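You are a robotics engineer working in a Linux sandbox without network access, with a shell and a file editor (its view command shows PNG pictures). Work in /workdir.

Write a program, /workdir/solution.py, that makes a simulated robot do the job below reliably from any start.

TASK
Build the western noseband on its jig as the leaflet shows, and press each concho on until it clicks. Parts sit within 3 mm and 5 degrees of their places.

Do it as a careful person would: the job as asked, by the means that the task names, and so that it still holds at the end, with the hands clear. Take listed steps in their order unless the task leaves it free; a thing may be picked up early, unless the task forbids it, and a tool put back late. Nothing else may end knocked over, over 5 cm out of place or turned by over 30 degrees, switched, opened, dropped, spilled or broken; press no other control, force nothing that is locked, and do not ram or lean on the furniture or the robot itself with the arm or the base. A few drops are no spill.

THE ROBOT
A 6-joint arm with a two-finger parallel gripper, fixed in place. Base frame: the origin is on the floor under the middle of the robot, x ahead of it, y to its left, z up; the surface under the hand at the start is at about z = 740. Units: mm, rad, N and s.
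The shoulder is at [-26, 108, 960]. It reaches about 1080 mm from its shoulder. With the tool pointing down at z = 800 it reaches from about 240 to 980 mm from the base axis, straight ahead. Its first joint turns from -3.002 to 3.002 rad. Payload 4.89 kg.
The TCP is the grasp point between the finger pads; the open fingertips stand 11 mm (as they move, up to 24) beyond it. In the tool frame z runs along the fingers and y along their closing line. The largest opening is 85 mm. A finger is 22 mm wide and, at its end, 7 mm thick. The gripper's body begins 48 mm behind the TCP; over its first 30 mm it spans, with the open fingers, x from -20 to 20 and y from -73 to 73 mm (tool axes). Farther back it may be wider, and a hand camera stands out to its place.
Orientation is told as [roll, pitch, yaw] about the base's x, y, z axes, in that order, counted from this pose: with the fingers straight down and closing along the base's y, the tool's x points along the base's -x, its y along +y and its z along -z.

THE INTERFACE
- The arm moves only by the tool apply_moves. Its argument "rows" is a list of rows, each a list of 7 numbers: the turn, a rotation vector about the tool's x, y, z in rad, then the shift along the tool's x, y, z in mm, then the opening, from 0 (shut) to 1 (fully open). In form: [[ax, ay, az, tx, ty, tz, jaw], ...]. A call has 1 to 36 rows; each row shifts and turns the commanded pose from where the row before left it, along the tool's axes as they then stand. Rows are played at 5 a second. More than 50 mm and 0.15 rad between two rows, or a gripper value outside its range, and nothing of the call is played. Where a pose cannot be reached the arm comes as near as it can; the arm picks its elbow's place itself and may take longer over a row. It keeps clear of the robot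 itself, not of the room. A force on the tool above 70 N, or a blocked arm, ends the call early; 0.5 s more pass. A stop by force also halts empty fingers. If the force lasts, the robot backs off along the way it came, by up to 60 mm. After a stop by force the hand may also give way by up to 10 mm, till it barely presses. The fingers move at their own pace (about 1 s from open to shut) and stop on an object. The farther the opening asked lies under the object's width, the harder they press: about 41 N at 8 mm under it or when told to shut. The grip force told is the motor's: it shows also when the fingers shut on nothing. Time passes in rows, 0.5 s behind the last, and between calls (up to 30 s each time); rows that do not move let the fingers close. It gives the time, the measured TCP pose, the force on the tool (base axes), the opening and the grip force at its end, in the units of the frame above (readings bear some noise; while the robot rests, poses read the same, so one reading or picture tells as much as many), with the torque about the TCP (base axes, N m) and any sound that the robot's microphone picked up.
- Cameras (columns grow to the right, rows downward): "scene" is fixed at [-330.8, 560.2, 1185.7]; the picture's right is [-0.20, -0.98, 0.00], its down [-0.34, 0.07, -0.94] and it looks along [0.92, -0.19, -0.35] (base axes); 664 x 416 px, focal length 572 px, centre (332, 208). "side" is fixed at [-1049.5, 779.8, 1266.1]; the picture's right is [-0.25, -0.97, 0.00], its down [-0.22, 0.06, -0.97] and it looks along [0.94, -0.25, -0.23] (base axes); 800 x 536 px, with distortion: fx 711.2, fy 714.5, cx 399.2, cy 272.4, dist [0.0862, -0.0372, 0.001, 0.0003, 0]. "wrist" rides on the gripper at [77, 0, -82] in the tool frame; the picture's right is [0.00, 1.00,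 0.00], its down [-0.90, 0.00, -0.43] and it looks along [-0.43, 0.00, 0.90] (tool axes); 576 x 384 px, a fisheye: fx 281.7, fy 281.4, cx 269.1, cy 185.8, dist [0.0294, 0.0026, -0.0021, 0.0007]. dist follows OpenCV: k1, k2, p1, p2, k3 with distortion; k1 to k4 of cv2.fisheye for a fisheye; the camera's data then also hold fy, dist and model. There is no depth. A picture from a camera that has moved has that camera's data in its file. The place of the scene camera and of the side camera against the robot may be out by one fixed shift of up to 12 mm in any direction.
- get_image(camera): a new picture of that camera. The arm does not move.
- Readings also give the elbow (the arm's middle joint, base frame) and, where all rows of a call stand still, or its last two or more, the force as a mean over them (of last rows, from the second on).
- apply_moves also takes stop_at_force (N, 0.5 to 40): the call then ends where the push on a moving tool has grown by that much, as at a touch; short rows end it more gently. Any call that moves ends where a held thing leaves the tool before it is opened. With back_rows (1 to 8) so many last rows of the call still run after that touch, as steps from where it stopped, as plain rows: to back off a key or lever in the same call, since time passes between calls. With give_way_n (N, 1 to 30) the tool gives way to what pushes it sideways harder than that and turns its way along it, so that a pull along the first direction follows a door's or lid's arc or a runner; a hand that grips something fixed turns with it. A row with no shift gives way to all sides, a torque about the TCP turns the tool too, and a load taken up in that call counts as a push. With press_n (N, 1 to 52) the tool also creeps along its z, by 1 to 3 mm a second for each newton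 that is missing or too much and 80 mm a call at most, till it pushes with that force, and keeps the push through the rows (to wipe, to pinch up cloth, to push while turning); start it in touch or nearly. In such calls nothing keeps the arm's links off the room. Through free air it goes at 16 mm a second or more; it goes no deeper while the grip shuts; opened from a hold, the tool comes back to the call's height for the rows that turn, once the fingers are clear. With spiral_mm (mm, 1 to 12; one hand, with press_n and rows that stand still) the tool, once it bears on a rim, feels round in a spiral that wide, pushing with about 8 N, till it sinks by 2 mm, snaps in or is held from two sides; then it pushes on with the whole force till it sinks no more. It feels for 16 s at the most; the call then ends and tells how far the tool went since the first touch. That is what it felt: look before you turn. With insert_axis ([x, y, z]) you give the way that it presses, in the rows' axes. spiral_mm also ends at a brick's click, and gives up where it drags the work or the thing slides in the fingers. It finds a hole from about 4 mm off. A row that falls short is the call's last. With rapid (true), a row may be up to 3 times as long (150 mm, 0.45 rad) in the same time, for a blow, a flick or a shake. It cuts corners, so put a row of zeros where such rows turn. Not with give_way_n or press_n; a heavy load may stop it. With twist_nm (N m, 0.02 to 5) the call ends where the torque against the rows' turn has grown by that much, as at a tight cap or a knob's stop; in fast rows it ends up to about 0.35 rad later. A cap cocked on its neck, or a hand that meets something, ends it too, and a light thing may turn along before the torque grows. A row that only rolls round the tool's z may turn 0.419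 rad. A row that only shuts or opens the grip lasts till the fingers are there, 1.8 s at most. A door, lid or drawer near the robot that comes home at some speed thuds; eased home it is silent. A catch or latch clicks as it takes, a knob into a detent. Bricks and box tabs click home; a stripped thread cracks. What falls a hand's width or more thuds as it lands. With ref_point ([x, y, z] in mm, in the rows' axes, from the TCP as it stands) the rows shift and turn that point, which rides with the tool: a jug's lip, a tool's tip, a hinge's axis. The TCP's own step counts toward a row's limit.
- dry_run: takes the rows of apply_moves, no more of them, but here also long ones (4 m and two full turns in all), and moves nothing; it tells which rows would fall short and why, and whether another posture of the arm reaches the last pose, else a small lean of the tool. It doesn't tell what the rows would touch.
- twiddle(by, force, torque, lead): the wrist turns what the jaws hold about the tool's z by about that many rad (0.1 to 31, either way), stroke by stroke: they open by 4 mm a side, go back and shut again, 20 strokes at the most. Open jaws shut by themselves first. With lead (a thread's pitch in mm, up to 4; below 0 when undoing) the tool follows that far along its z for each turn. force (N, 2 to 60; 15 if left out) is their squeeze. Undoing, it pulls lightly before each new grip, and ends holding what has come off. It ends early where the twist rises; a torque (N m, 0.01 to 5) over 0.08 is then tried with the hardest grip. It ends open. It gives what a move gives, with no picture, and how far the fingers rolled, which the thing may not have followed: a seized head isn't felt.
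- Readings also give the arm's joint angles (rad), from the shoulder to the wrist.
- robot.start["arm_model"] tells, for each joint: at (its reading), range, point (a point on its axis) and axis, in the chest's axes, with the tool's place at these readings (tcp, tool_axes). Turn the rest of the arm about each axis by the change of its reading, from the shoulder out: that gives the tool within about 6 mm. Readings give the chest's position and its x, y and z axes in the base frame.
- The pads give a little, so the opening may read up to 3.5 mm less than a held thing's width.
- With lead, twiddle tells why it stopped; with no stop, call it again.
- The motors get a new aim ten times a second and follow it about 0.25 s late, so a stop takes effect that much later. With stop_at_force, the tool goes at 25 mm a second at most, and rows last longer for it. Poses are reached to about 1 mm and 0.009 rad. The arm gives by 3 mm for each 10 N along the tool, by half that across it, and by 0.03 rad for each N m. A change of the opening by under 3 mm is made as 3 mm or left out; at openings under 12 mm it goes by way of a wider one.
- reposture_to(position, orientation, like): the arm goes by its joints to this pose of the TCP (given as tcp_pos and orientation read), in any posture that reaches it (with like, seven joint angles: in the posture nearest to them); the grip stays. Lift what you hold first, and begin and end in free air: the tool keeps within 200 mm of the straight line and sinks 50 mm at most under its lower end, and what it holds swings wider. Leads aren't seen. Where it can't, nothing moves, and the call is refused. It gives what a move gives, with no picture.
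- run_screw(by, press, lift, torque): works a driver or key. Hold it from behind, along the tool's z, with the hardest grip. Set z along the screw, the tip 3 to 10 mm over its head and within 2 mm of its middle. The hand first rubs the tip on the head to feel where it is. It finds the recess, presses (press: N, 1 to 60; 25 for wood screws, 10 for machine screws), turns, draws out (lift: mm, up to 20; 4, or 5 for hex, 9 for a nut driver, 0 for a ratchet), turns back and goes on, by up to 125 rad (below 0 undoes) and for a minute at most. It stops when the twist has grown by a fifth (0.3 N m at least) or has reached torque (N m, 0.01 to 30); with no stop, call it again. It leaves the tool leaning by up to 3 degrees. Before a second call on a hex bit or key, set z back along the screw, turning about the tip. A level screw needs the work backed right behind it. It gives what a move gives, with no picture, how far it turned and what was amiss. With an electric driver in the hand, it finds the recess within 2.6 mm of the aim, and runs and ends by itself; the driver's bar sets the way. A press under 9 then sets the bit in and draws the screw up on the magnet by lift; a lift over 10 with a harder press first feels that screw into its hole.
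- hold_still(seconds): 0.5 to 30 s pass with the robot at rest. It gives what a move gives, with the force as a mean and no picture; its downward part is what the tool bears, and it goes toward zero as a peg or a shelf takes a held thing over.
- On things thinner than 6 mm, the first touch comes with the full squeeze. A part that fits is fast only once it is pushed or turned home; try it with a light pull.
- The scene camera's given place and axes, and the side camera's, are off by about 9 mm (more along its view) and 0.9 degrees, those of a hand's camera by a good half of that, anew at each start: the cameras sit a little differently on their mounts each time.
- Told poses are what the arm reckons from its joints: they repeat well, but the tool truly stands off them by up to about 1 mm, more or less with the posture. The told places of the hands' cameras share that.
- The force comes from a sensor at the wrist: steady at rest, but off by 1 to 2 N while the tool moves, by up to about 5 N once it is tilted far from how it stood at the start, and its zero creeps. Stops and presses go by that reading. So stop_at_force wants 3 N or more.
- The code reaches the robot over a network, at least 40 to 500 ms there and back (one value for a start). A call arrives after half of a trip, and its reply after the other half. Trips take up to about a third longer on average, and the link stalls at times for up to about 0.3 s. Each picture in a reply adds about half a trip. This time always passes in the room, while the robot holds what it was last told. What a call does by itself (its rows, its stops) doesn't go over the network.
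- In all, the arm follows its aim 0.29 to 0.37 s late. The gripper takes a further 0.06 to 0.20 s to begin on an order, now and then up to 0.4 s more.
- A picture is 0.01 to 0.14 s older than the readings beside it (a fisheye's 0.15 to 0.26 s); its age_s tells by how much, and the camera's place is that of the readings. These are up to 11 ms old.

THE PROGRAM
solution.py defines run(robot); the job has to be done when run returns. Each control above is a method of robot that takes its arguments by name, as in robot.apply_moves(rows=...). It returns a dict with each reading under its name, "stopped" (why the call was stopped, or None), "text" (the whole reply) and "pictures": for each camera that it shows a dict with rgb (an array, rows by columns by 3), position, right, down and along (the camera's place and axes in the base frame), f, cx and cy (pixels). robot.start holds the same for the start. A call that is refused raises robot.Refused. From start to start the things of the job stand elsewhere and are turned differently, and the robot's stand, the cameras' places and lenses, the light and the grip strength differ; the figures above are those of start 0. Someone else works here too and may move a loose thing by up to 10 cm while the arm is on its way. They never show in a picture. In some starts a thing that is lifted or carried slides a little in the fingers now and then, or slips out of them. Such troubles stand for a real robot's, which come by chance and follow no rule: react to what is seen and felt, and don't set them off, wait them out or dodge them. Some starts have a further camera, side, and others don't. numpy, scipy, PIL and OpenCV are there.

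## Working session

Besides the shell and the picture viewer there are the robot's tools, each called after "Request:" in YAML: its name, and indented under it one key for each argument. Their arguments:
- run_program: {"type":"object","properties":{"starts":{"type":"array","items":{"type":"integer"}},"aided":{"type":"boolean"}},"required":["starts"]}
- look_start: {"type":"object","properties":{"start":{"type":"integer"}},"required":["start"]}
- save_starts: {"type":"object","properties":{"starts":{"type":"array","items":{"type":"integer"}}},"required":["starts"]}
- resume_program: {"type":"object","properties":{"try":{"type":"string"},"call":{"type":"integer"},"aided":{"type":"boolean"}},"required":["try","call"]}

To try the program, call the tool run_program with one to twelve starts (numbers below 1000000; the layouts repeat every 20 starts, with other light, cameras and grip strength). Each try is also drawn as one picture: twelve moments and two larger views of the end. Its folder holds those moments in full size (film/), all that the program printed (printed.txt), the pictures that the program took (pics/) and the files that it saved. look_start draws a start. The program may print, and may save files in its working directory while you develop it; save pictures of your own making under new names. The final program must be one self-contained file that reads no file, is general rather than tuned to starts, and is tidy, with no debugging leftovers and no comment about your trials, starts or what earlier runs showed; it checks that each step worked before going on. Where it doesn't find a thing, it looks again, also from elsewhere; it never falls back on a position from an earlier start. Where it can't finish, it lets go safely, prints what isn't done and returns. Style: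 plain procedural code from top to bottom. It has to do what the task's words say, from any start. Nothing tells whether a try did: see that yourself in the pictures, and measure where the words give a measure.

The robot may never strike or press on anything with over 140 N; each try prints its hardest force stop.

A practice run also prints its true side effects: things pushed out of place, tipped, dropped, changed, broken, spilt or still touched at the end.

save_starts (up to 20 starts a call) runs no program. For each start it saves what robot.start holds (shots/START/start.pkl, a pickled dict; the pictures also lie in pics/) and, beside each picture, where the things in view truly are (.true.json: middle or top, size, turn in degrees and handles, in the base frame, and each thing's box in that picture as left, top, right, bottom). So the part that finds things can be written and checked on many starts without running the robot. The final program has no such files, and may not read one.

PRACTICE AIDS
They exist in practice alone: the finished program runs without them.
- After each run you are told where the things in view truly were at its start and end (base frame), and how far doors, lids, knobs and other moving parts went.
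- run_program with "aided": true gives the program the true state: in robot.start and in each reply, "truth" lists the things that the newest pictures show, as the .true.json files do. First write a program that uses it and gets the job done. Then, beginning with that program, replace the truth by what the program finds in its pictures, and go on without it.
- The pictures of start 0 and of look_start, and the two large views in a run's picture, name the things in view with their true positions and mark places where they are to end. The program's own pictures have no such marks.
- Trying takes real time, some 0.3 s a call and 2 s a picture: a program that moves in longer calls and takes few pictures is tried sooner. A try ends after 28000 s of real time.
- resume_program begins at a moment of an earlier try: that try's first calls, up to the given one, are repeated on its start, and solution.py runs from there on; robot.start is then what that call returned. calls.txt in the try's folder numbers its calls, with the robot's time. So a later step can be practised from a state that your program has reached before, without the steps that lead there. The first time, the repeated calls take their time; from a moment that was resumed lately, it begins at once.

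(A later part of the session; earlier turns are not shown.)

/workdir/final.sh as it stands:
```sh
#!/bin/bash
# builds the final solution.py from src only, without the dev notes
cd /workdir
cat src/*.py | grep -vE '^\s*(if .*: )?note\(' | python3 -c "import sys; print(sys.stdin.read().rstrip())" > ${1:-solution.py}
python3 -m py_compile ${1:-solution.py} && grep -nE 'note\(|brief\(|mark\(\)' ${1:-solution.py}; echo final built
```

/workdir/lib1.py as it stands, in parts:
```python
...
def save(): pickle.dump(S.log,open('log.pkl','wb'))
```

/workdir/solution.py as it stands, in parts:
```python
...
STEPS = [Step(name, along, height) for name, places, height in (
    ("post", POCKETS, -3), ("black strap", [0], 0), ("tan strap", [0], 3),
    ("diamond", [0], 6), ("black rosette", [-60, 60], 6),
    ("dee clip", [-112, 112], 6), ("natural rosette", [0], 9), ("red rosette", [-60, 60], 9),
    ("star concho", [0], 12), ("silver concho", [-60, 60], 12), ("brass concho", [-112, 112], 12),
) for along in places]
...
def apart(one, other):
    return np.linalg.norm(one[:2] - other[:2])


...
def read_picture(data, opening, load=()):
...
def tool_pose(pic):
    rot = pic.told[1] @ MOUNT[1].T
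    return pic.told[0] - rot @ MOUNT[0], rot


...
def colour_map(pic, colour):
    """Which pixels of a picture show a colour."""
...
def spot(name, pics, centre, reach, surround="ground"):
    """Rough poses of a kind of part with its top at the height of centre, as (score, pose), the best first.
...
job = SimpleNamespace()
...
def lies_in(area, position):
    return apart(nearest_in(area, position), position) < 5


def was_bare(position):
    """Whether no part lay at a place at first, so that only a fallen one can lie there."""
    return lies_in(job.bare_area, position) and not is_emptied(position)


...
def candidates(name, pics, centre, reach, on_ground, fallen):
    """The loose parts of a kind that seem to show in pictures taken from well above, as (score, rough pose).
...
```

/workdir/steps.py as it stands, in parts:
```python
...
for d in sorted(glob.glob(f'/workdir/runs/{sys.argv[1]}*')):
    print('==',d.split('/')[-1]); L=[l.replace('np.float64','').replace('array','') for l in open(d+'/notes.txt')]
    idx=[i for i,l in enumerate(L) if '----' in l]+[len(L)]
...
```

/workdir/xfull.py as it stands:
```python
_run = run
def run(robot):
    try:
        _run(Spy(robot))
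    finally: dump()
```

View /workdir/runs/054_start223/film.png

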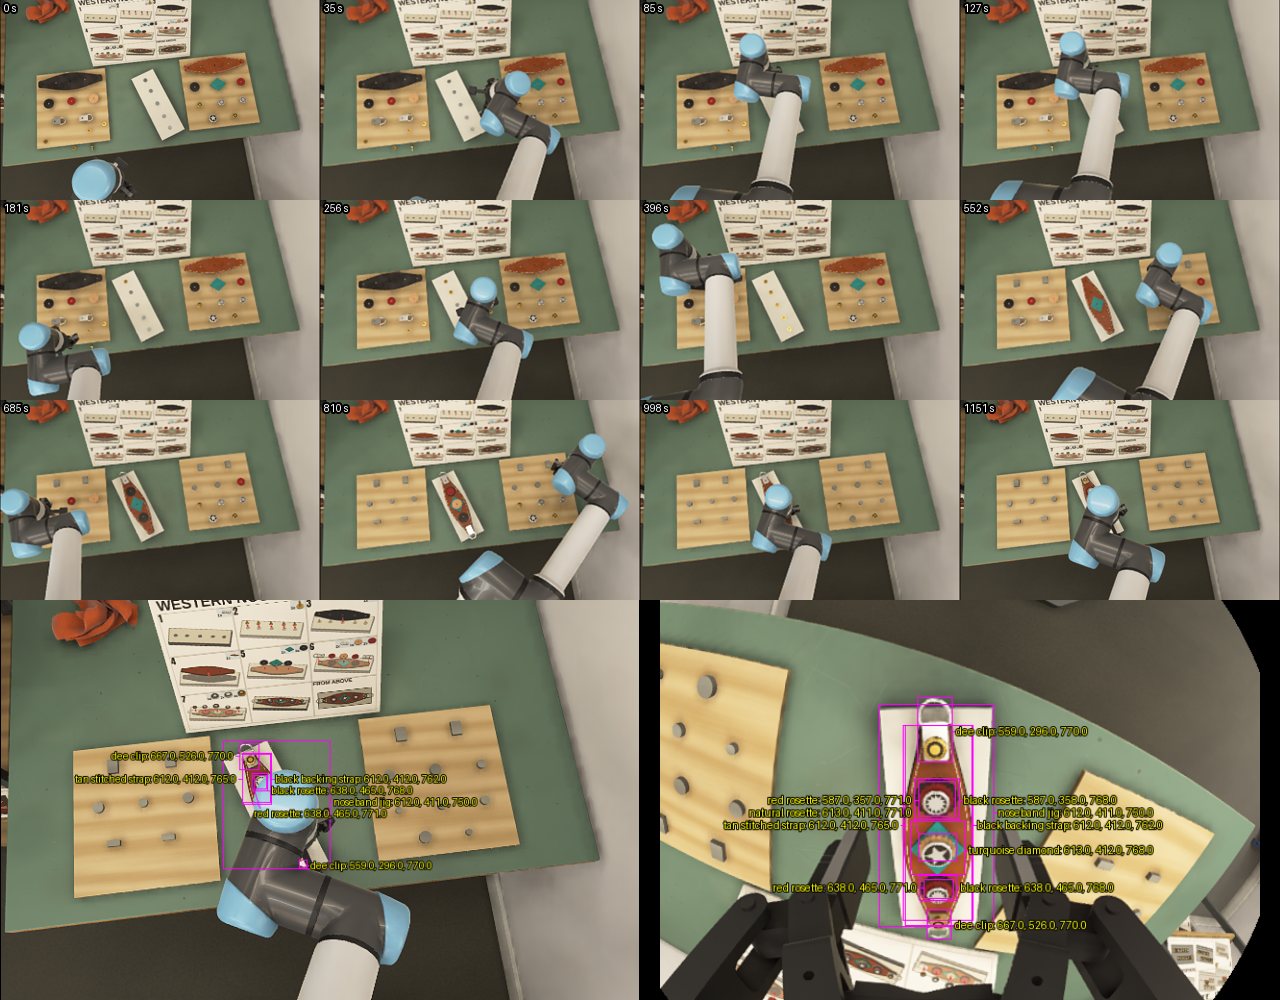

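```bash
cd /workdir && ls runs/052_start205; for r in runs/052_start*; do echo $r snaps=$(grep -ciE 'snap|click' $r/notes.txt) $(cat $r/*.txt | grep -ciE 'snap') ; done; grep -iE 'snap|click' runs/052_start205/*.txt | cut -c1-260 | head -12; cat build.sh; grep -n 'class Spy' -A32 *.py | head -60
```

```text
calls.txt
film
film.png
log.pkl
notes.txt
pics
printed.txt
solution.py
states.pkl
runs/052_start200 snaps=5 5
runs/052_start201 snaps=5 5
runs/052_start205 snaps=5 5
runs/052_start206 snaps=5 5
runs/052_start207 snaps=5 5
runs/052_start209 snaps=5 5
runs/052_start210 snaps=5 5
runs/052_start211 snaps=5 5
runs/052_start212 snaps=5 5
runs/052_start214 snaps=5 5
runs/052_start215 snaps=5 5
runs/052_start216 snaps=5 5
runs/052_start205/notes.txt:[490]    ! [639.96 456.31 803.61] o[0.004, -0.003, 0.667] F[0.2, -1.1, 3.0] w0.0/23.6 ['heard: snap', "stopped in row 7: the force on the tool changed by as much as was asked; the commanded pose now lies on the row's line, as far al
runs/052_start205/notes.txt:[521]    ! [597.64 498.57 803.8 ] o[0.003, 0.0, 0.75] F[-0.1, -1.0, 1.9] w0.0/23.5 ['heard: snap', "stopped in row 7: the force on the tool changed by as much as was asked; the commanded pose now lies on the row's line, as far along
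runs/052_start205/notes.txt:[554]    ! [681.21 412.81 803.74] o[0.005, 0.004, 0.583] F[-0.6, -0.9, 2.4] w0.0/24.3 ['heard: snap', "stopped in row 7: the force on the tool changed by as much as was asked; the commanded pose now lies on the row's line, as far al
runs/052_start205/notes.txt:[587]    ! [560.85 534.99 803.85] o[-0.001, -0.007, 0.82] F[0.4, -0.4, 1.6] w0.0/23.6 ['heard: snap', "stopped in row 7: the force on the tool changed by as much as was asked; the commanded pose now lies on the row's line, as far al
runs/052_start205/notes.txt:[618]    ! [719.6  376.53 803.77] o[-0.002, -0.007, 0.522] F[-1.0, -0.9, 3.2] w0.0/23.4 ['heard: snap', "stopped in row 7: the force on the tool changed by as much as was asked; the commanded pose now lies on the row's line, as far 
#!/bin/bash
# usage: build.sh [experiment file]
cd /workdir
cat src/*.py devhead.py $1 > solution.py && python3 -m py_compile solution.py && echo built
devhead.py:13:class Spy:
devhead.py-14-    def __init__(self, robot): self._r = robot; self.start = robot.start; self.Refused = robot.Refused
devhead.py-15-    def __getattr__(self, name):
devhead.py-16-        def f(**kw):
devhead.py-17-            r = getattr(self._r, name)(**kw); _calls[0] += 1
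devhead.py-18-            if name == "get_image":
devhead.py-19-                c = dict(r["pictures"][kw["camera"]]); c["rgb"] = cv2.imencode(".png", c["rgb"])[1]
devhead.py-20-                _pics.append((_calls[0], c, {k: v for k, v in arm.reading.items() if k != "pictures"}))
devhead.py-21-            elif name != "dry_run":
devhead.py-22-                ex = [l for l in r["text"].split("\n") if l.split(":")[0] not in _STD]
devhead.py-23-                if ex: note("   !", brief(r), [e[:170] for e in ex])
devhead.py-24-            return r
devhead.py-25-        return f
devhead.py-26-def dump():
devhead.py-27-    pickle.dump((_pics, vars(eye)), open("log.pkl", "wb"))
devhead.py-28-    pickle.dump(_states, open("states.pkl", "wb"))
devhead.py-29-_states = {}
devhead.py-30-def mark():
devhead.py-31-    _states[_calls[0]] = pickle.dumps((vars(eye), {k: (len(v) if k == "done" else v) for k, v in vars(job).items() if k not in ("pics", "step", "first_pics", "homes")}, {k: v for k, v in vars(arm).items() if k not in ("robot", "reading")}))
devhead.py-32-def restore(robot, run, call):
devhead.py-33-    wake(robot); _calls[0] = call
devhead.py-34-    e, j, a = pickle.loads(pickle.load(open(f"/workdir/runs/{run}/states.pkl", "rb"))[call])
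devhead.py-35-    vars(eye).update(e); vars(job).update(j); vars(arm).update(a); job.done = STEPS[:job.done]; job.homes = {}
devhead.py-36-
```

View /workdir/runs/054_start222/film.png

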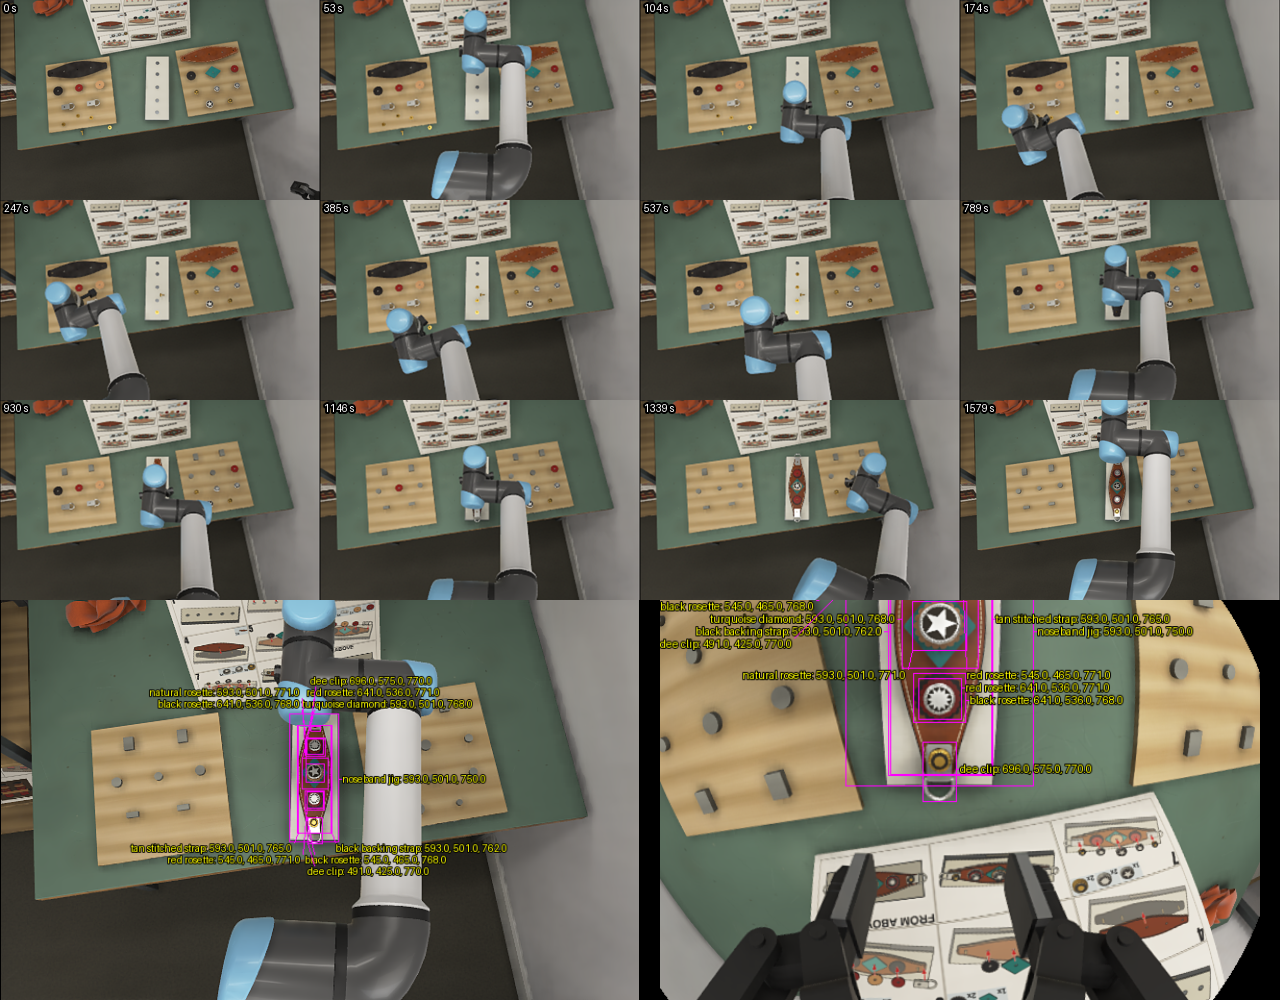

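```bash
cd /workdir; python3 steps.py 052_start200; grep -nE "MISHAP|gripped|stand|examine|----|  !" runs/052_start200/notes.txt | sed 's/np.float64//g; s/array//g' | cut -c1-210 | head -90
```

```text
== 052_start200
36 post 197 : z10 g !slipped z9 g !missed z10 !in z9 g !slipped z10 !in z9 g !seat J z9 g z17
4:[36] ---- Step(name='post', along=-112, height=-3)
6:[40] examine post (([283.13, 610.85, 749.75]), (0.0), (0.0)) 0.59 1.00
7:[44] gripped post [284.68 615.37 782.24] o[0.005, 0.0, 1.22] F[-0.3, 0.3, 0.6] w4.9/23.8 [284.84 615.54 781.64] None
8:[47]    ! [354.28 518.37 820.74] o[0.009, -0.003, 1.026] F[0.3, -0.1, 0.1] w0.0/21.0 ['stopped in row 6: the held thing left the tool; the commanded pose is now the measured one']
9:[47] MISHAP the part slipped out of the fingers
11:[56] examine post (([315.96, 563.84, 748.6 ]), (0.0), (0.0)) 0.55 1.00
12:[62] gripped post [318.12 569.16 782.05] o[-0.001, -0.002, 1.149] F[0.2, -1.2, 5.3] w8.1/26.9 [318.03 568.39 780.49] None
13:[63] MISHAP the fingers missed the part
15:[72] examine post (([316.17, 563.91, 749.8 ]), (0.0), (0.0)) 0.58 1.00
16:[76]    ! [320.82 562.36 788.36] o[-0.002, 0.002, -0.353] F[-0.1, 0.3, 0.8] w22.7/0.0 ["stopped in row 6: the force on the tool changed by as much as was asked; the commanded pose now lies on the row's line,
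18:[77]    ! [321.02 562.76 788.36] o[-0.002, 0.002, -0.353] F[0.0, -0.3, 1.4] w22.7/0.0 ["stopped in row 3: the force on the tool changed by as much as was asked; the commanded pose now lies on the row's line,
20:[77] MISHAP something is in the way of the fingers
22:[86] examine post (([316.14, 563.67, 749.36]), (0.0), (0.0)) 0.60 1.00
25:[105]    ! [313.13 560.88 772.83] o[0.0, 0.0, 0.801] F[0.1, -0.1, 0.6] w24.3/0.0 ["stopped in row 9: the force on the tool changed by as much as was asked; the commanded pose now lies on the row's line, as f
27:[107] gripped post [313.03 560.58 773.53] o[0.0, 0.0, 0.801] F[0.0, -0.1, 1.3] w15.9/26.8 [313.34 560.81 773.48] 2.35
28:[109] MISHAP the part slipped out of the fingers
30:[118] examine post (([316.  , 564.  , 750.03]), (0.0), (0.0)) 0.54 1.00
31:[121]    ! [320.73 566.33 788.34] o[0.002, 0.0, 0.351] F[-0.4, 0.0, 0.8] w23.2/0.1 ["stopped in row 6: the force on the tool changed by as much as was asked; the commanded pose now lies on the row's line, as
33:[122]    ! [320.63 566.43 788.34] o[0.002, 0.0, 0.351] F[-0.2, 0.2, 0.8] w23.2/0.0 ["stopped in row 3: the force on the tool changed by as much as was asked; the commanded pose now lies on the row's line, as
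35:[122] MISHAP something is in the way of the fingers
37:[131] examine post (([316.16, 563.95, 749.4 ]), (0.0), (0.0)) 0.60 1.00
38:[135] gripped post [316.25 569.3  782.25] o[-0.002, 0.0, 1.55] F[0.0, -0.3, 3.7] w6.8/26.4 [316.29 568.95 781.29] None
41:[142]    ! [519.5  286.46 793.37] o[0.0, -0.003, 0.562] F[-0.3, 0.0, 0.6] w4.9/24.0 ["stopped in row 3: the force on the tool changed by as much as was asked; the commanded pose now lies on the row's line, a
43:[143]    ! [519.5  286.46 793.37] o[0.0, -0.003, 0.562] F[0.2, -0.1, 1.2] w4.9/24.5 ["stopped in row 3: the force on the tool changed by as much as was asked; the commanded pose now lies on the row's line, a
48:[149]    ! [521.3  286.7  796.13] o[0.0, -0.003, 0.562] F[0.1, 0.0, 0.1] w4.9/23.9 ["stopped in row 3: the force on the tool changed by as much as was asked; the commanded pose now lies on the row's line, as
50:[150]    ! [521.5  287.   795.83] o[0.0, -0.003, 0.562] F[-0.1, 0.3, 0.5] w4.9/24.6 ["stopped in row 3: the force on the tool changed by as much as was asked; the commanded pose now lies on the row's line, a
53:[155]    ! [519.2  286.1  793.03] o[0.0, -0.003, 0.562] F[0.2, 0.6, 0.6] w4.9/23.9 ["stopped in row 3: the force on the tool changed by as much as was asked; the commanded pose now lies on the row's line, as
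55:[156]    ! [519.7  286.1  792.83] o[0.0, -0.003, 0.562] F[-0.1, 0.0, 0.2] w4.9/24.2 ["stopped in row 3: the force on the tool changed by as much as was asked; the commanded pose now lies on the row's line, a
58:[161]    ! [522.2  287.8  795.83] o[0.0, -0.004, 0.562] F[0.1, -0.1, 0.2] w4.9/24.0 ["stopped in row 3: the force on the tool changed by as much as was asked; the commanded pose now lies on the row's line, a
60:[162]    ! [522.4  287.8  795.73] o[0.0, -0.004, 0.562] F[0.0, 0.0, 0.7] w4.9/24.0 ["stopped in row 3: the force on the tool changed by as much as was asked; the commanded pose now lies on the row's line, as
65:[170]    ! [520.23 287.29 794.71] o[0.0, -0.004, 0.562] F[0.6, 0.2, 1.6] w4.9/24.4 ["stopped in row 3: the force on the tool changed by as much as was asked; the commanded pose now lies on the row's line, as
67:[171]    ! [520.33 287.49 794.61] o[-0.004, -0.002, 0.562] F[0.1, -0.1, 1.7] w4.9/24.8 ["stopped in row 3: the force on the tool changed by as much as was asked; the commanded pose now lies on the row's line
70:[175]    ! [521.73 285.69 794.81] o[0.002, 0.0, 0.562] F[-0.9, 0.7, 0.8] w4.9/24.1 ["stopped in row 3: the force on the tool changed by as much as was asked; the commanded pose now lies on the row's line, as
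72:[176]    ! [521.83 285.59 794.81] o[0.007, 0.0, 0.562] F[-0.3, 0.8, 1.4] w4.9/24.6 ["stopped in row 3: the force on the tool changed by as much as was asked; the commanded pose now lies on the row's line, as
75:[181]    ! [518.43 285.69 794.81] o[0.002, -0.005, 0.562] F[0.3, -0.4, 0.4] w4.9/24.5 ["stopped in row 3: the force on the tool changed by as much as was asked; the commanded pose now lies on the row's line,
77:[182]    ! [518.83 285.99 794.21] o[0.002, -0.005, 0.562] F[0.2, 0.0, 1.0] w4.9/25.0 ["stopped in row 4: the force on the tool changed by as much as was asked; the commanded pose now lies on the row's line, 
80:[187]    ! [523.53 287.79 794.01] o[0.002, -0.007, 0.562] F[0.1, -0.2, 1.0] w4.9/24.5 ["stopped in row 3: the force on the tool changed by as much as was asked; the commanded pose now lies on the row's line,
82:[188]    ! [523.63 287.89 793.81] o[0.002, -0.007, 0.562] F[0.5, 0.2, 1.1] w4.9/24.3 ["stopped in row 3: the force on the tool changed by as much as was asked; the commanded pose now lies on the row's line, 
85:[188] MISHAP the part does not go onto its seat
86:[192]    ! [315.73 567.69 786.01] o[-0.002, -0.01, 1.546] F[0.5, -0.1, 1.1] w4.9/24.3 ["stopped in row 8: the force on the tool changed by as much as was asked; the commanded pose now lies on the row's line,
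88:[193]    ! [315.73 567.69 786.01] o[-0.002, -0.01, 1.546] F[0.5, -0.1, 1.0] w4.9/24.6 ["stopped in row 3: the force on the tool changed by as much as was asked; the commanded pose now lies on the row's line,
92:[211] examine post (([315.03, 558.21, 749.37]), (0.0), (0.0)) 0.61 1.00
93:[218] gripped post [314.78 562.79 781.19] o[0.0, -0.003, 1.541] F[0.1, 0.2, 0.4] w4.9/24.8 [315.17 563.21 781.26] None
96:[227]    ! [520.56 286.26 788.96] o[0.002, -0.007, 0.559] F[-0.3, 0.1, 0.4] w4.9/24.2 ["stopped in row 4: the force on the tool changed by as much as was asked; the commanded pose now lies on the row's line,
99:[233] examine post (([515.99, 283.81, 757.32]), (20.8), (0.0)) 0.59 0.98
101:[233] ---- Step(name='post', along=-60, height=-3)
102:[237] examine post (([293.76, 461.04, 739.86]), (0.0), (0.0)) 0.67 1.00
103:[242] gripped post [296.36 465.78 774.66] o[-0.002, 0.0, 1.1] F[-0.2, -0.1, 0.3] w4.9/24.4 [296.02 465.5  774.91] None
106:[252]    ! [568.89 304.9  791.78] o[-0.003, -0.002, 0.544] F[0.3, -0.1, 0.7] w4.9/24.2 ["stopped in row 4: the force on the tool changed by as much as was asked; the commanded pose now lies on the row's lin
109:[258] examine post (([564.27, 301.95, 757.74]), (20.8), (0.0)) 0.61 0.96
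111:[258] ---- Step(name='post', along=0, height=-3)
112:[262] examine post (([374.23, 398.77, 748.49]), (0.0), (0.0)) 0.67 1.00
113:[267] gripped post [376.96 402.85 779.86] o[-0.002, 0.002, 0.911] F[0.0, 0.2, 0.3] w4.9/24.5 [377.33 402.69 780.38] None
116:[277]    ! [624.65 326.28 787.86] o[-0.003, 0.0, 0.523] F[0.4, 0.2, 0.4] w4.9/24.4 ["stopped in row 4: the force on the tool changed by as much as was asked; the commanded pose now lies on the row's line, a
119:[283] examine post (([620.06, 323.55, 757.93]), (0.0), (0.0)) 0.62 0.98
121:[283] ---- Step(name='post', along=60, height=-3)
122:[287] examine post (([441.99, 463.52, 749.2 ]), (0.0), (0.0)) 0.70 1.00
123:[291] gripped post [444.67 467.89 780.1 ] o[0.002, 0.0, 0.881] F[-0.1, 0.2, 0.4] w4.9/23.9 [445.17 467.38 781.09] None
126:[300]    ! [680.96 346.87 788.37] o[0.002, -0.004, 0.511] F[0.3, 0.0, 1.0] w4.9/23.9 ["stopped in row 4: the force on the tool changed by as much as was asked; the commanded pose now lies on the row's line,
129:[306] examine post (([676.51, 344.58, 757.75]), (20.8), (0.0)) 0.62 0.97
131:[306] ---- Step(name='post', along=112, height=-3)
132:[310] examine post (([425.67, 427.49, 749.53]), (0.0), (0.0)) 0.64 1.00
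133:[315] gripped post [428.14 431.01 781.93] o[0.0, 0.0, 0.867] F[0.6, 0.1, 0.5] w4.9/24.1 [428.92 431.29 781.43] None
136:[324]    ! [728.89 364.7  789.79] o[-0.003, -0.002, 0.506] F[0.4, 0.2, 1.2] w4.9/24.3 ["stopped in row 4: the force on the tool changed by as much as was asked; the commanded pose now lies on the row's line
139:[330] examine post (([725.6 , 362.98, 757.36]), (0.0), (0.0)) 0.61 0.98
141:[330] ---- Step(name='black strap', along=0, height=0)
155:[342] examine black strap (([482.41, 660.88, 758.81]), (134.9), (0.0)) 0.73 1.00
156:[347] gripped black strap [482.91 661.04 770.38] o[-0.003, 0.002, -0.785] F[1.0, -0.3, 0.7] w74.0/22.0 [482.66 660.81 770.51] None
159:[359]    ! [620.6  323.61 775.2 ] o[0.0, 0.0, 0.365] F[0.7, -0.2, 1.2] w74.0/22.2 ["stopped in row 7: the force on the tool changed by as much as was asked; the commanded pose now lies on the row's line, as
162:[365] examine black strap (([620.93, 322.81, 760.65]), (20.8), (0.0)) 0.82 1.00
166:[369] ---- Step(name='tan strap', along=0, height=3)
168:[373] examine tan strap (([907.55, 213.01, 760.88]), (138.0), (0.0)) 0.66 1.00
169:[378] gripped tan strap [907.37 212.77 771.62] o[-0.002, 0.0, -0.738] F[0.6, 0.4, 1.6] w70.7/21.9 [907.41 212.68 771.45] None
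172:[388]    ! [621.01 323.59 779.4 ] o[-0.002, 0.0, 0.359] F[0.7, 0.4, 1.3] w70.7/22.0 ["stopped in row 7: the force on the tool changed by as much as was asked; the commanded pose now lies on the row's line, 
175:[394] examine tan strap (([620.56, 323.23, 765.82]), (20.6), (0.0)) 0.65 1.00
178:[396] ---- Step(name='diamond', along=0, height=6)
180:[400] examine diamond (([849.83, 149.34, 758.55]), (138.1), (0.0)) 0.79 1.00
181:[405] gripped diamond [849.82 148.89 777.73] o[0.002, 0.002, -1.419] F[0.4, -0.1, 0.6] w44.3/22.0 [850.   149.15 777.38] None
184:[411]    ! [622.33 322.95 788.45] o[0.002, 0.018, -0.304] F[0.8, 0.5, 1.6] w44.3/21.9 ["stopped in row 6: the force on the tool changed by as much as was asked; the commanded pose now lies on the row's line
187:[417] examine diamond (([621.32, 322.99, 768.23]), (20.4), (0.0)) 0.71 1.00
189:[417] ---- Step(name='black rosette', along=-60, height=6)
191:[421] examine black rosette (([777.48, 215.16, 757.49]), (17.7), (0.0)) 0.77 1.00
192:[426] gripped black rosette [776.95 215.2  778.01] o[-0.004, -0.004, 0.139] F[0.7, 0.0, 0.7] w41.3/21.2 [777.33 214.97 777.71] None
195:[432]    ! [564.6 302.1 788.5] o[-0.002, -0.007, 0.536] F[0.3, -0.3, 1.7] w41.3/26.3 ["stopped in row 6: the force on the tool changed by as much as was asked; the commanded pose now lies on the row's line,
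198:[438] examine black rosette (([565.28, 302.5 , 766.6 ]), (21.3), (0.0)) 0.75 1.00
200:[438] ---- Step(name='black rosette', along=60, height=6)
201:[442] examine black rosette (([356.61, 665.03, 757.77]), (15.0), (0.0)) 0.75 1.00
202:[447] gripped black rosette [356.08 665.83 777.97] o[0.002, -0.003, 1.135] F[0.5, 0.1, 1.4] w41.3/21.0 [356.53 664.97 777.71] None
205:[456]    ! [677.41 345.21 788.5 ] o[0.003, -0.003, 0.536] F[0.4, -0.1, 1.2] w41.3/21.5 ["stopped in row 6: the force on the tool changed by as much as was asked; the commanded pose now lies on the row's lin
208:[462] examine black rosette (([677.2 , 344.79, 766.89]), (22.0), (0.0)) 0.76 1.00
```

```bash
cd /workdir && cat > sheet.py <<'EOF'
import sys, glob, json
from PIL import Image, ImageDraw
run, a, b, out = sys.argv[1], int(sys.argv[2]), int(sys.argv[3]), sys.argv[4]
pics = sorted(glob.glob(run + '/pics/*wrist.png'), key=lambda p: int(p.split('/')[-1].split('_')[0]))
pics = [p for p in pics if a <= int(p.split('/')[-1].split('_')[0]) <= b]
W, H, C = 240, 160, 8
sheet = Image.new('RGB', (W*C, H*((len(pics)+C-1)//C)))
for k, p in enumerate(pics):
    im = Image.open(p).convert('RGB').crop((90, 70, 450, 310)).resize((W, H), Image.LANCZOS)
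    ImageDraw.Draw(im).text((4, 4), p.split('/')[-1][:3], fill=(255, 0, 0))
    sheet.paste(im, (k % C*W, k//C*H))
sheet.save(out); print(len(pics))
EOF
python3 sheet.py runs/054_start222 36 330 v/s222.png
```

```text
78
```

View /workdir/v/s222.png

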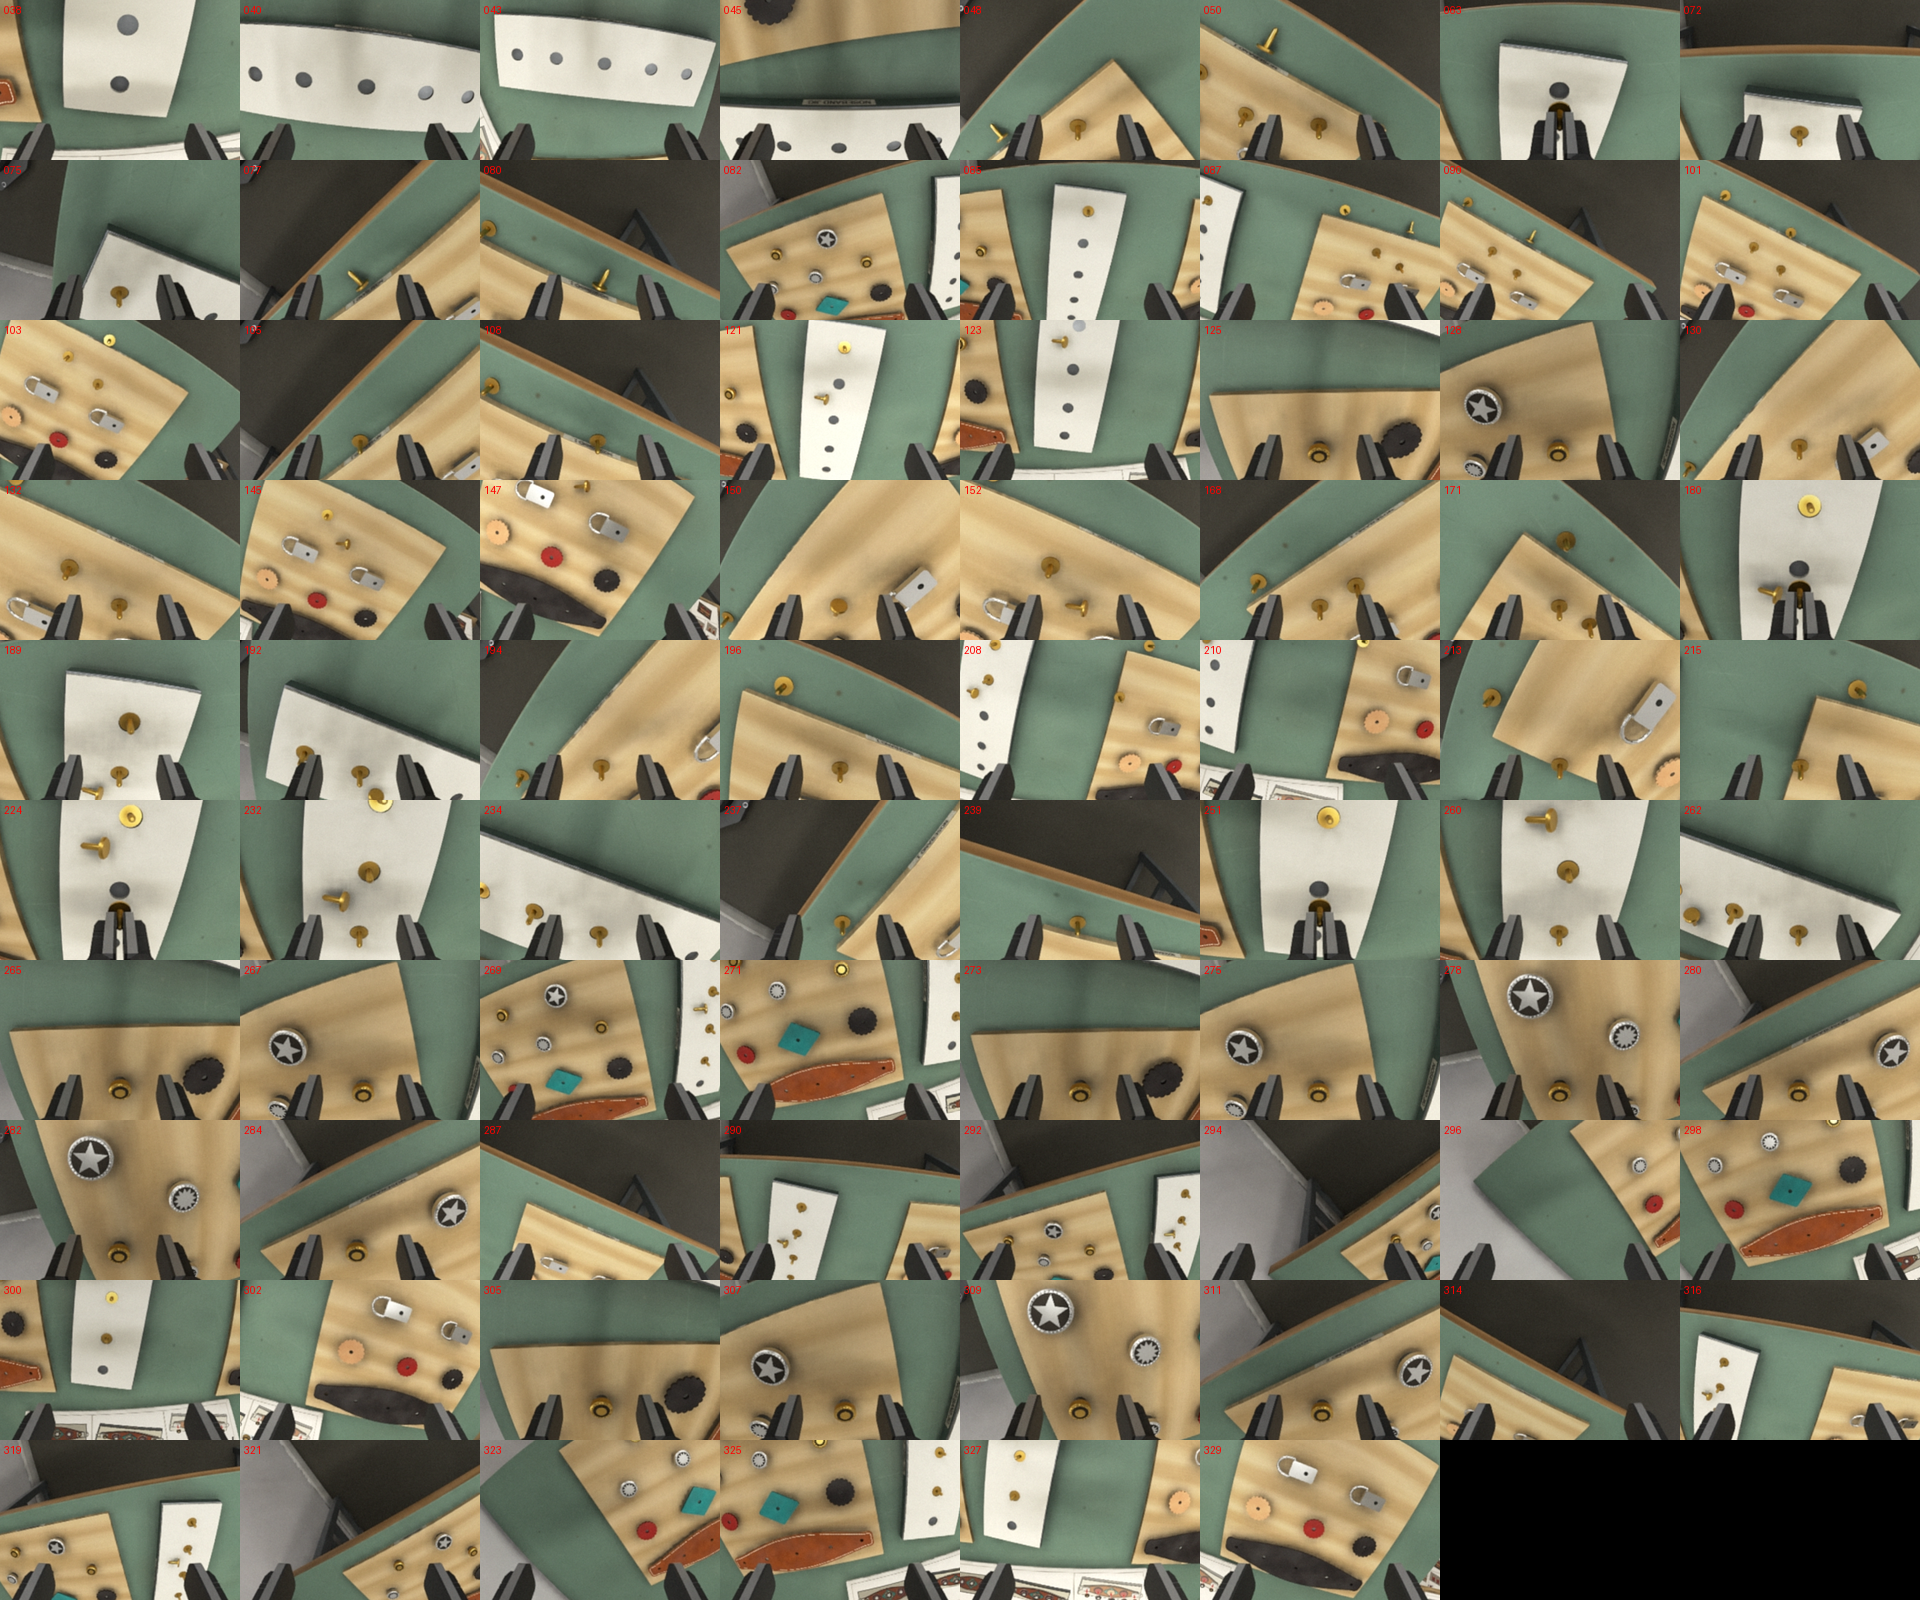

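```bash
cd /workdir && cp solution.py v/final_054.py && ./build.sh xfull.py
```

```text
built
```

Request:
run_program:
  starts: [222]

```text
start 222: the program ran to its end; ended at 1706 s after 796 calls; force stops 0; side effects: none; picture: runs/055_start222/film.png
truly, at the start (base frame, mm): noseband jig middle [593.0, 501.0, 750.0], turned 36.0 degrees; rivet post middle [244.0, 640.0, 745.0], turned 148.0 degrees; rivet post middle [224.0, 726.0, 759.0], turned 28.0 degrees; rivet post middle [331.0, 560.0, 750.0], turned 18.0 degrees; rivet post middle [317.0, 649.0, 759.0], turned -172.0 degrees; rivet post middle [289.0, 701.0, 759.0], turned -147.0 degrees; black backing strap middle [448.0, 837.0, 760.0], turned -45.0 degrees; tan stitched strap middle [854.0, 405.0, 760.0], turned -44.0 degrees; turquoise diamond middle [794.0, 343.0, 759.0], turned -44.0 degrees; black rosette middle [322.0, 841.0, 759.0], turned -45.0 degrees; black rosette middle [724.0, 412.0, 759.0], turned -44.0 degrees; red rosette middle [387.0, 776.0, 759.0], turned -45.0 degrees; red rosette middle [865.0, 275.0, 759.0], turned -44.0 degrees; natural rosette middle [452.0, 711.0, 759.0], turned -45.0 degrees; dee clip middle [295.0, 757.0, 761.0], turned -45.0 degrees; dee clip middle [373.0, 679.0, 761.0], turned -45.0 degrees
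truly, at the end (base frame, mm): noseband jig middle [593.0, 501.0, 750.0], turned 36.0 degrees; rivet post middle [545.0, 466.0, 767.0], turned -13.0 degrees; rivet post middle [502.0, 435.0, 767.0], turned -2.0 degrees; rivet post middle [684.0, 567.0, 767.0], turned -1.0 degrees; rivet post middle [641.0, 536.0, 767.0], turned 162.0 degrees; rivet post middle [593.0, 501.0, 767.0], turned -176.0 degrees; black backing strap middle [592.0, 501.0, 762.0], turned 36.0 degrees; tan stitched strap middle [593.0, 500.0, 765.0], turned 36.0 degrees; turquoise diamond middle [594.0, 501.0, 768.0], turned -142.0 degrees; black rosette middle [642.0, 536.0, 768.0], turned -63.0 degrees; black rosette middle [544.0, 466.0, 768.0], turned -3.0 degrees; red rosette middle [545.0, 466.0, 771.0], turned -3.0 degrees; red rosette middle [642.0, 537.0, 771.0], turned -45.0 degrees; natural rosette middle [593.0, 501.0, 771.0], turned -62.0 degrees; dee clip middle [696.0, 576.0, 770.0], turned 36.0 degrees; dee clip middle [490.0, 426.0, 770.0], turned -143.0 degrees
black strap: the part slipped out of the fingers
tan strap: the part slipped out of the fingers
tan strap: the fingers missed the part
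tan strap: the fingers missed the part
tan strap: something is in the way of the fingers
red rosette: the fingers missed the part
The noseband is complete.
```

```bash
cd /workdir && ./final.sh && cmp solution.py v/final_054.py; cat runs/054_start222/pics/121_wrist.json | head -c 600; echo; cat > t222.py <<'EOF'
import pickle, json, sys, numpy as np, importlib.util
from PIL import Image
spec = importlib.util.spec_from_file_location('sol', sys.argv[1] if len(sys.argv) > 1 else 'solution.py'); S = importlib.util.module_from_spec(spec); sys.modules['sol'] = S; spec.loader.exec_module(S)
np.set_printoptions(precision=2, suppress=True)
st = pickle.load(open('runs/055_start222/states.pkl', 'rb'))
k = sorted(st)[1]
e, j, a = pickle.loads(st[k])
vars(S.eye).update(e); vars(S.job).update(j); vars(S.arm).update(a); S.job.done = S.STEPS[:1]; S.job.step = S.STEPS[1]; S.job.strictness = 1.0; S.job.upset = True
def load(n, opening=85):
    d = json.load(open(f'runs/054_start222/pics/{n:03d}_wrist.json')); d['rgb'] = np.array(Image.open(f'runs/054_start222/pics/{n:03d}_wrist.png').convert('RGB'))
    return S.read_picture(d, opening)
pics = [load(121), load(123)]
point = (S.tool_pose(pics[0])[0] * 3 + S.tool_pose(pics[1])[0]) / 4
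print('point', point, 'jig', S.job.jig[0])
centre = np.r_[point[:2], S.job.bench + S.BOARD + 3]
for name, P, c, sur in (('ground', pics, centre, 'ground'), ('other', pics, centre + 8*S.UP, 'other'), ('any', pics, centre + 8*S.UP, 'anything'), ('other0', pics[:1], centre + 8*S.UP, 'other'), ('other1', pics[1:], centre + 8*S.UP, 'other')):
    print(name, [(round(float(s), 2), p[0][:2].round()) for s, p in S.spot('post', P, c, 170, sur)])
print([(round(float(s), 2), p[0].round(), S.was_bare(p[0])) for s, p in S.candidates('post', pics, point, 170, False, True)])
im = np.hstack([np.vstack([p.rgb, np.dstack([255*S.colour_map(p, 'brass'), 255*S.colour_map(p, 'white'), 255*S.colour_map(p, 'wood')])]) for p in pics])
Image.fromarray(im.astype(np.uint8)).save('v/t222.png')
EOF
python3 t222.py
```

```text
final built
{"position": [477.5, 402.0, 1012.3], "right": [-0.6948, 0.7192, -0.0004], "down": [0.6492, 0.6274, 0.4299], "along": [0.3095, 0.2984, -0.9029], "f": 281.7, "cx": 269.1, "cy": 185.8, "fy": 281.4, "dist": [0.0294, 0.0026, -0.0021, 0.0007], "model": "fisheye", "age_s": 0.191}
point [547.45 469.48 930.23] jig [592.1  501.32 760.33]
ground [(0.82, array([678., 348.]))]
other [(0.88, array([674., 351.])), (0.66, array([501., 434.])), (0.33, array([575., 463.]))]
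any [(0.72, array([675., 350.])), (0.64, array([501., 435.]))]
other0 [(0.8, array([674., 350.])), (0.71, array([501., 435.])), (0.27, array([577., 464.]))]
other1 [(0.88, array([674., 351.])), (0.62, array([501., 434.])), (0.33, array([575., 463.]))]
[(0.88, array([674., 351., 757.]), np.False_)]
```

View /workdir/v/t222.png

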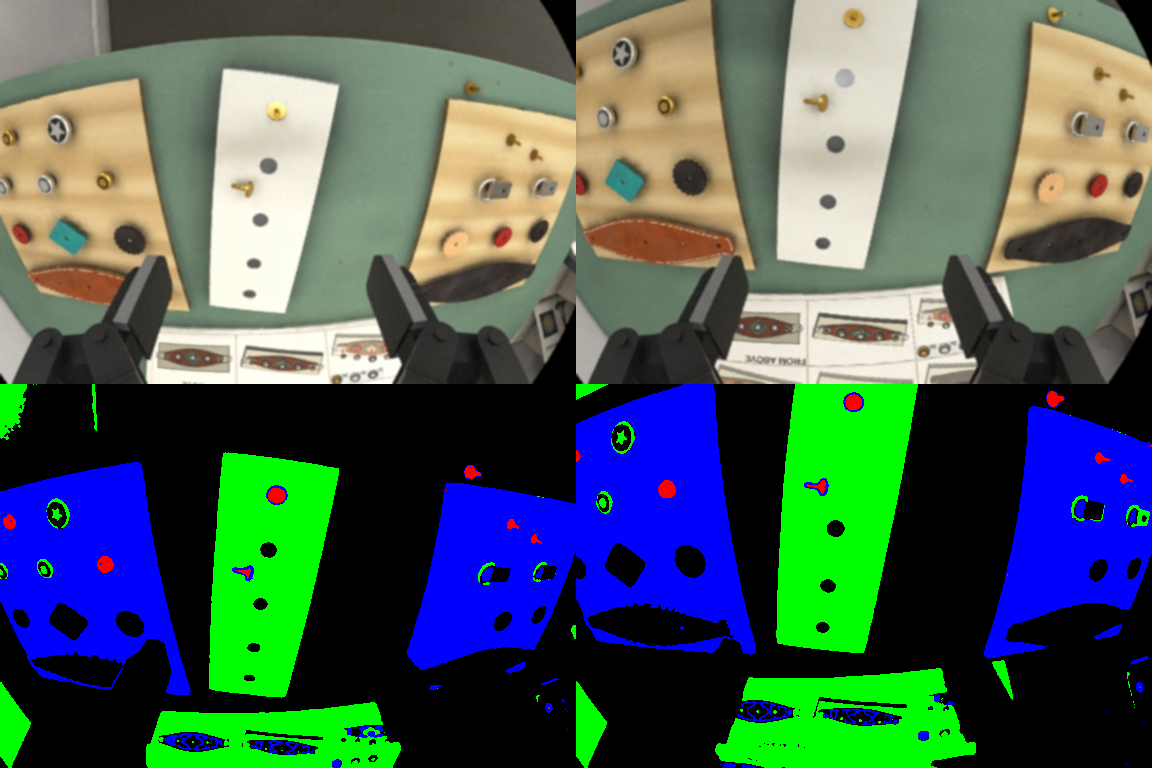

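```bash
cd /workdir && cp -r src src_v5 && cat > tpost.py <<'EOF'
import pickle, json, sys, glob, numpy as np, importlib.util, cv2
from multiprocessing import Pool
spec = importlib.util.spec_from_file_location('sol', sys.argv[1]); S = importlib.util.module_from_spec(spec); sys.modules['sol'] = S; spec.loader.exec_module(S)
np.set_printoptions(precision=2, suppress=True)
def one(run):
    cv2.setNumThreads(1)
    try:
        st = pickle.load(open(run + '/states.pkl', 'rb')); P, _ = pickle.load(open(run + '/log.pkl', 'rb'))
    except Exception as e: return run + ' -'
    e, j, a = pickle.loads(st[sorted(st)[0]])
    vars(S.eye).update(e); vars(S.job).update(j); vars(S.arm).update(a); S.job.done = []; S.job.step = S.STEPS[0]; S.job.strictness = 1.0; S.job.upset = False
    pics = []
    for n, c, r in P[:8]:
        c = dict(c); c['rgb'] = cv2.imdecode(c['rgb'], 1); pics.append(S.read_picture(c, 85))
    centre = np.r_[S.WORK_CENTRE, S.job.bench + S.BOARD + 3]
    found = S.spot('post', pics, centre, S.WORK_REACH) + [h for p in pics for h in S.spot('post', [p], centre, S.WORK_REACH)]
    kept = []
    for s, p in sorted(found, key=lambda h: -h[0]):
        if all(S.apart(p[0], o[0]) > 16 for _, o in kept) and S.lies_in(S.job.free_area, p[0]): kept.append((s, p))
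    n = len(S.candidates('post', pics, S.WORK_CENTRE, S.WORK_REACH, True, False))
    return run.split('/')[-1] + f' kept {n}: ' + ' '.join(f'{s:.2f}' for s, _ in kept)
with Pool(8) as pool:
    for line in pool.map(one, sorted(sum([glob.glob(f'runs/{r}_start*') for r in sys.argv[2:]], []))): print(line)
EOF
nproc; time python3 tpost.py solution.py 047 048 049 050 051 052
```

```text
2
047_start198 kept 7: 0.99 0.99 0.88 0.78 0.75 0.67 0.51
048_start180 kept 7: 0.94 0.94 0.93 0.79 0.74 0.68 0.67
048_start181 kept 7: 0.91 0.87 0.87 0.75 0.75 0.73 0.73 0.28
048_start182 kept 7: 0.96 0.90 0.85 0.79 0.69 0.68 0.60 0.28
048_start183 kept 7: 0.87 0.83 0.80 0.79 0.78 0.75 0.59 0.37
048_start184 kept 7: 0.88 0.84 0.81 0.80 0.79 0.74 0.62 0.29 0.27
048_start185 kept 7: 0.98 0.94 0.88 0.79 0.79 0.72 0.72 0.26
048_start186 kept 7: 0.96 0.91 0.89 0.76 0.76 0.75 0.66 0.27
048_start187 kept 7: 0.95 0.89 0.84 0.83 0.80 0.56 0.50
048_start188 kept 7: 0.92 0.87 0.75 0.74 0.73 0.71 0.67 0.32 0.30
048_start189 kept 7: 0.97 0.95 0.79 0.76 0.75 0.72 0.70
049_start190 kept 7: 0.93 0.92 0.88 0.86 0.79 0.74 0.69
050_start191 kept 7: 0.97 0.91 0.90 0.83 0.76 0.74 0.68 0.39
050_start192 kept 7: 0.88 0.87 0.79 0.76 0.74 0.74 0.61 0.26
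050_start193 kept 7: 0.96 0.94 0.82 0.80 0.71 0.69 0.67
050_start194 kept 7: 0.91 0.87 0.80 0.78 0.78 0.77 0.75 0.28
050_start195 kept 7: 0.94 0.92 0.81 0.79 0.78 0.75 0.73
050_start196 kept 8: 0.94 0.88 0.86 0.79 0.75 0.74 0.64 0.43 0.32 0.31 0.31 0.29 0.26 0.26
050_start197 kept 7: 0.92 0.90 0.80 0.72 0.72 0.71 0.61
050_start199 kept 7: 0.97 0.94 0.92 0.86 0.74 0.69 0.69
050_start202 kept 7: 0.92 0.88 0.87 0.80 0.78 0.73 0.55 0.30 0.29 0.27
050_start203 kept 7: 0.94 0.93 0.87 0.78 0.78 0.72 0.56 0.31
050_start204 kept 7: 0.92 0.85 0.81 0.77 0.77 0.63 0.58 0.29
050_start208 kept 7: 0.95 0.95 0.91 0.82 0.79 0.70 0.62 0.32 0.31 0.25
051_start213 kept 7: 0.97 0.95 0.90 0.85 0.71 0.70 0.62
052_start200 kept 7: 0.95 0.95 0.92 0.91 0.76 0.71 0.70
052_start201 kept 7: 0.89 0.87 0.86 0.81 0.76 0.76 0.75 0.31 0.30 0.27 0.25
052_start205 kept 7: 0.98 0.94 0.88 0.69 0.66 0.66 0.65
052_start206 kept 7: 0.95 0.88 0.86 0.79 0.79 0.75 0.60 0.27
052_start207 kept 7: 0.95 0.89 0.86 0.77 0.72 0.65 0.64
052_start209 kept 7: 0.93 0.85 0.79 0.77 0.74 0.73 0.72 0.34 0.27
052_start210 kept 7: 0.90 0.89 0.87 0.85 0.80 0.75 0.74 0.31
052_start211 kept 7: 0.96 0.91 0.89 0.88 0.82 0.73 0.69 0.31
052_start212 kept 7: 0.90 0.90 0.80 0.79 0.71 0.70 0.48 0.26
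052_start214 kept 7: 0.95 0.90 0.85 0.79 0.79 0.78 0.74 0.28 0.27
052_start215 kept 7: 0.95 0.93 0.84 0.83 0.79 0.76 0.74
052_start216 kept 7: 0.95 0.94 0.81 0.78 0.72 0.70 0.51
real	7m5.827s
user	10m58.697s
sys	0m50.099s
```

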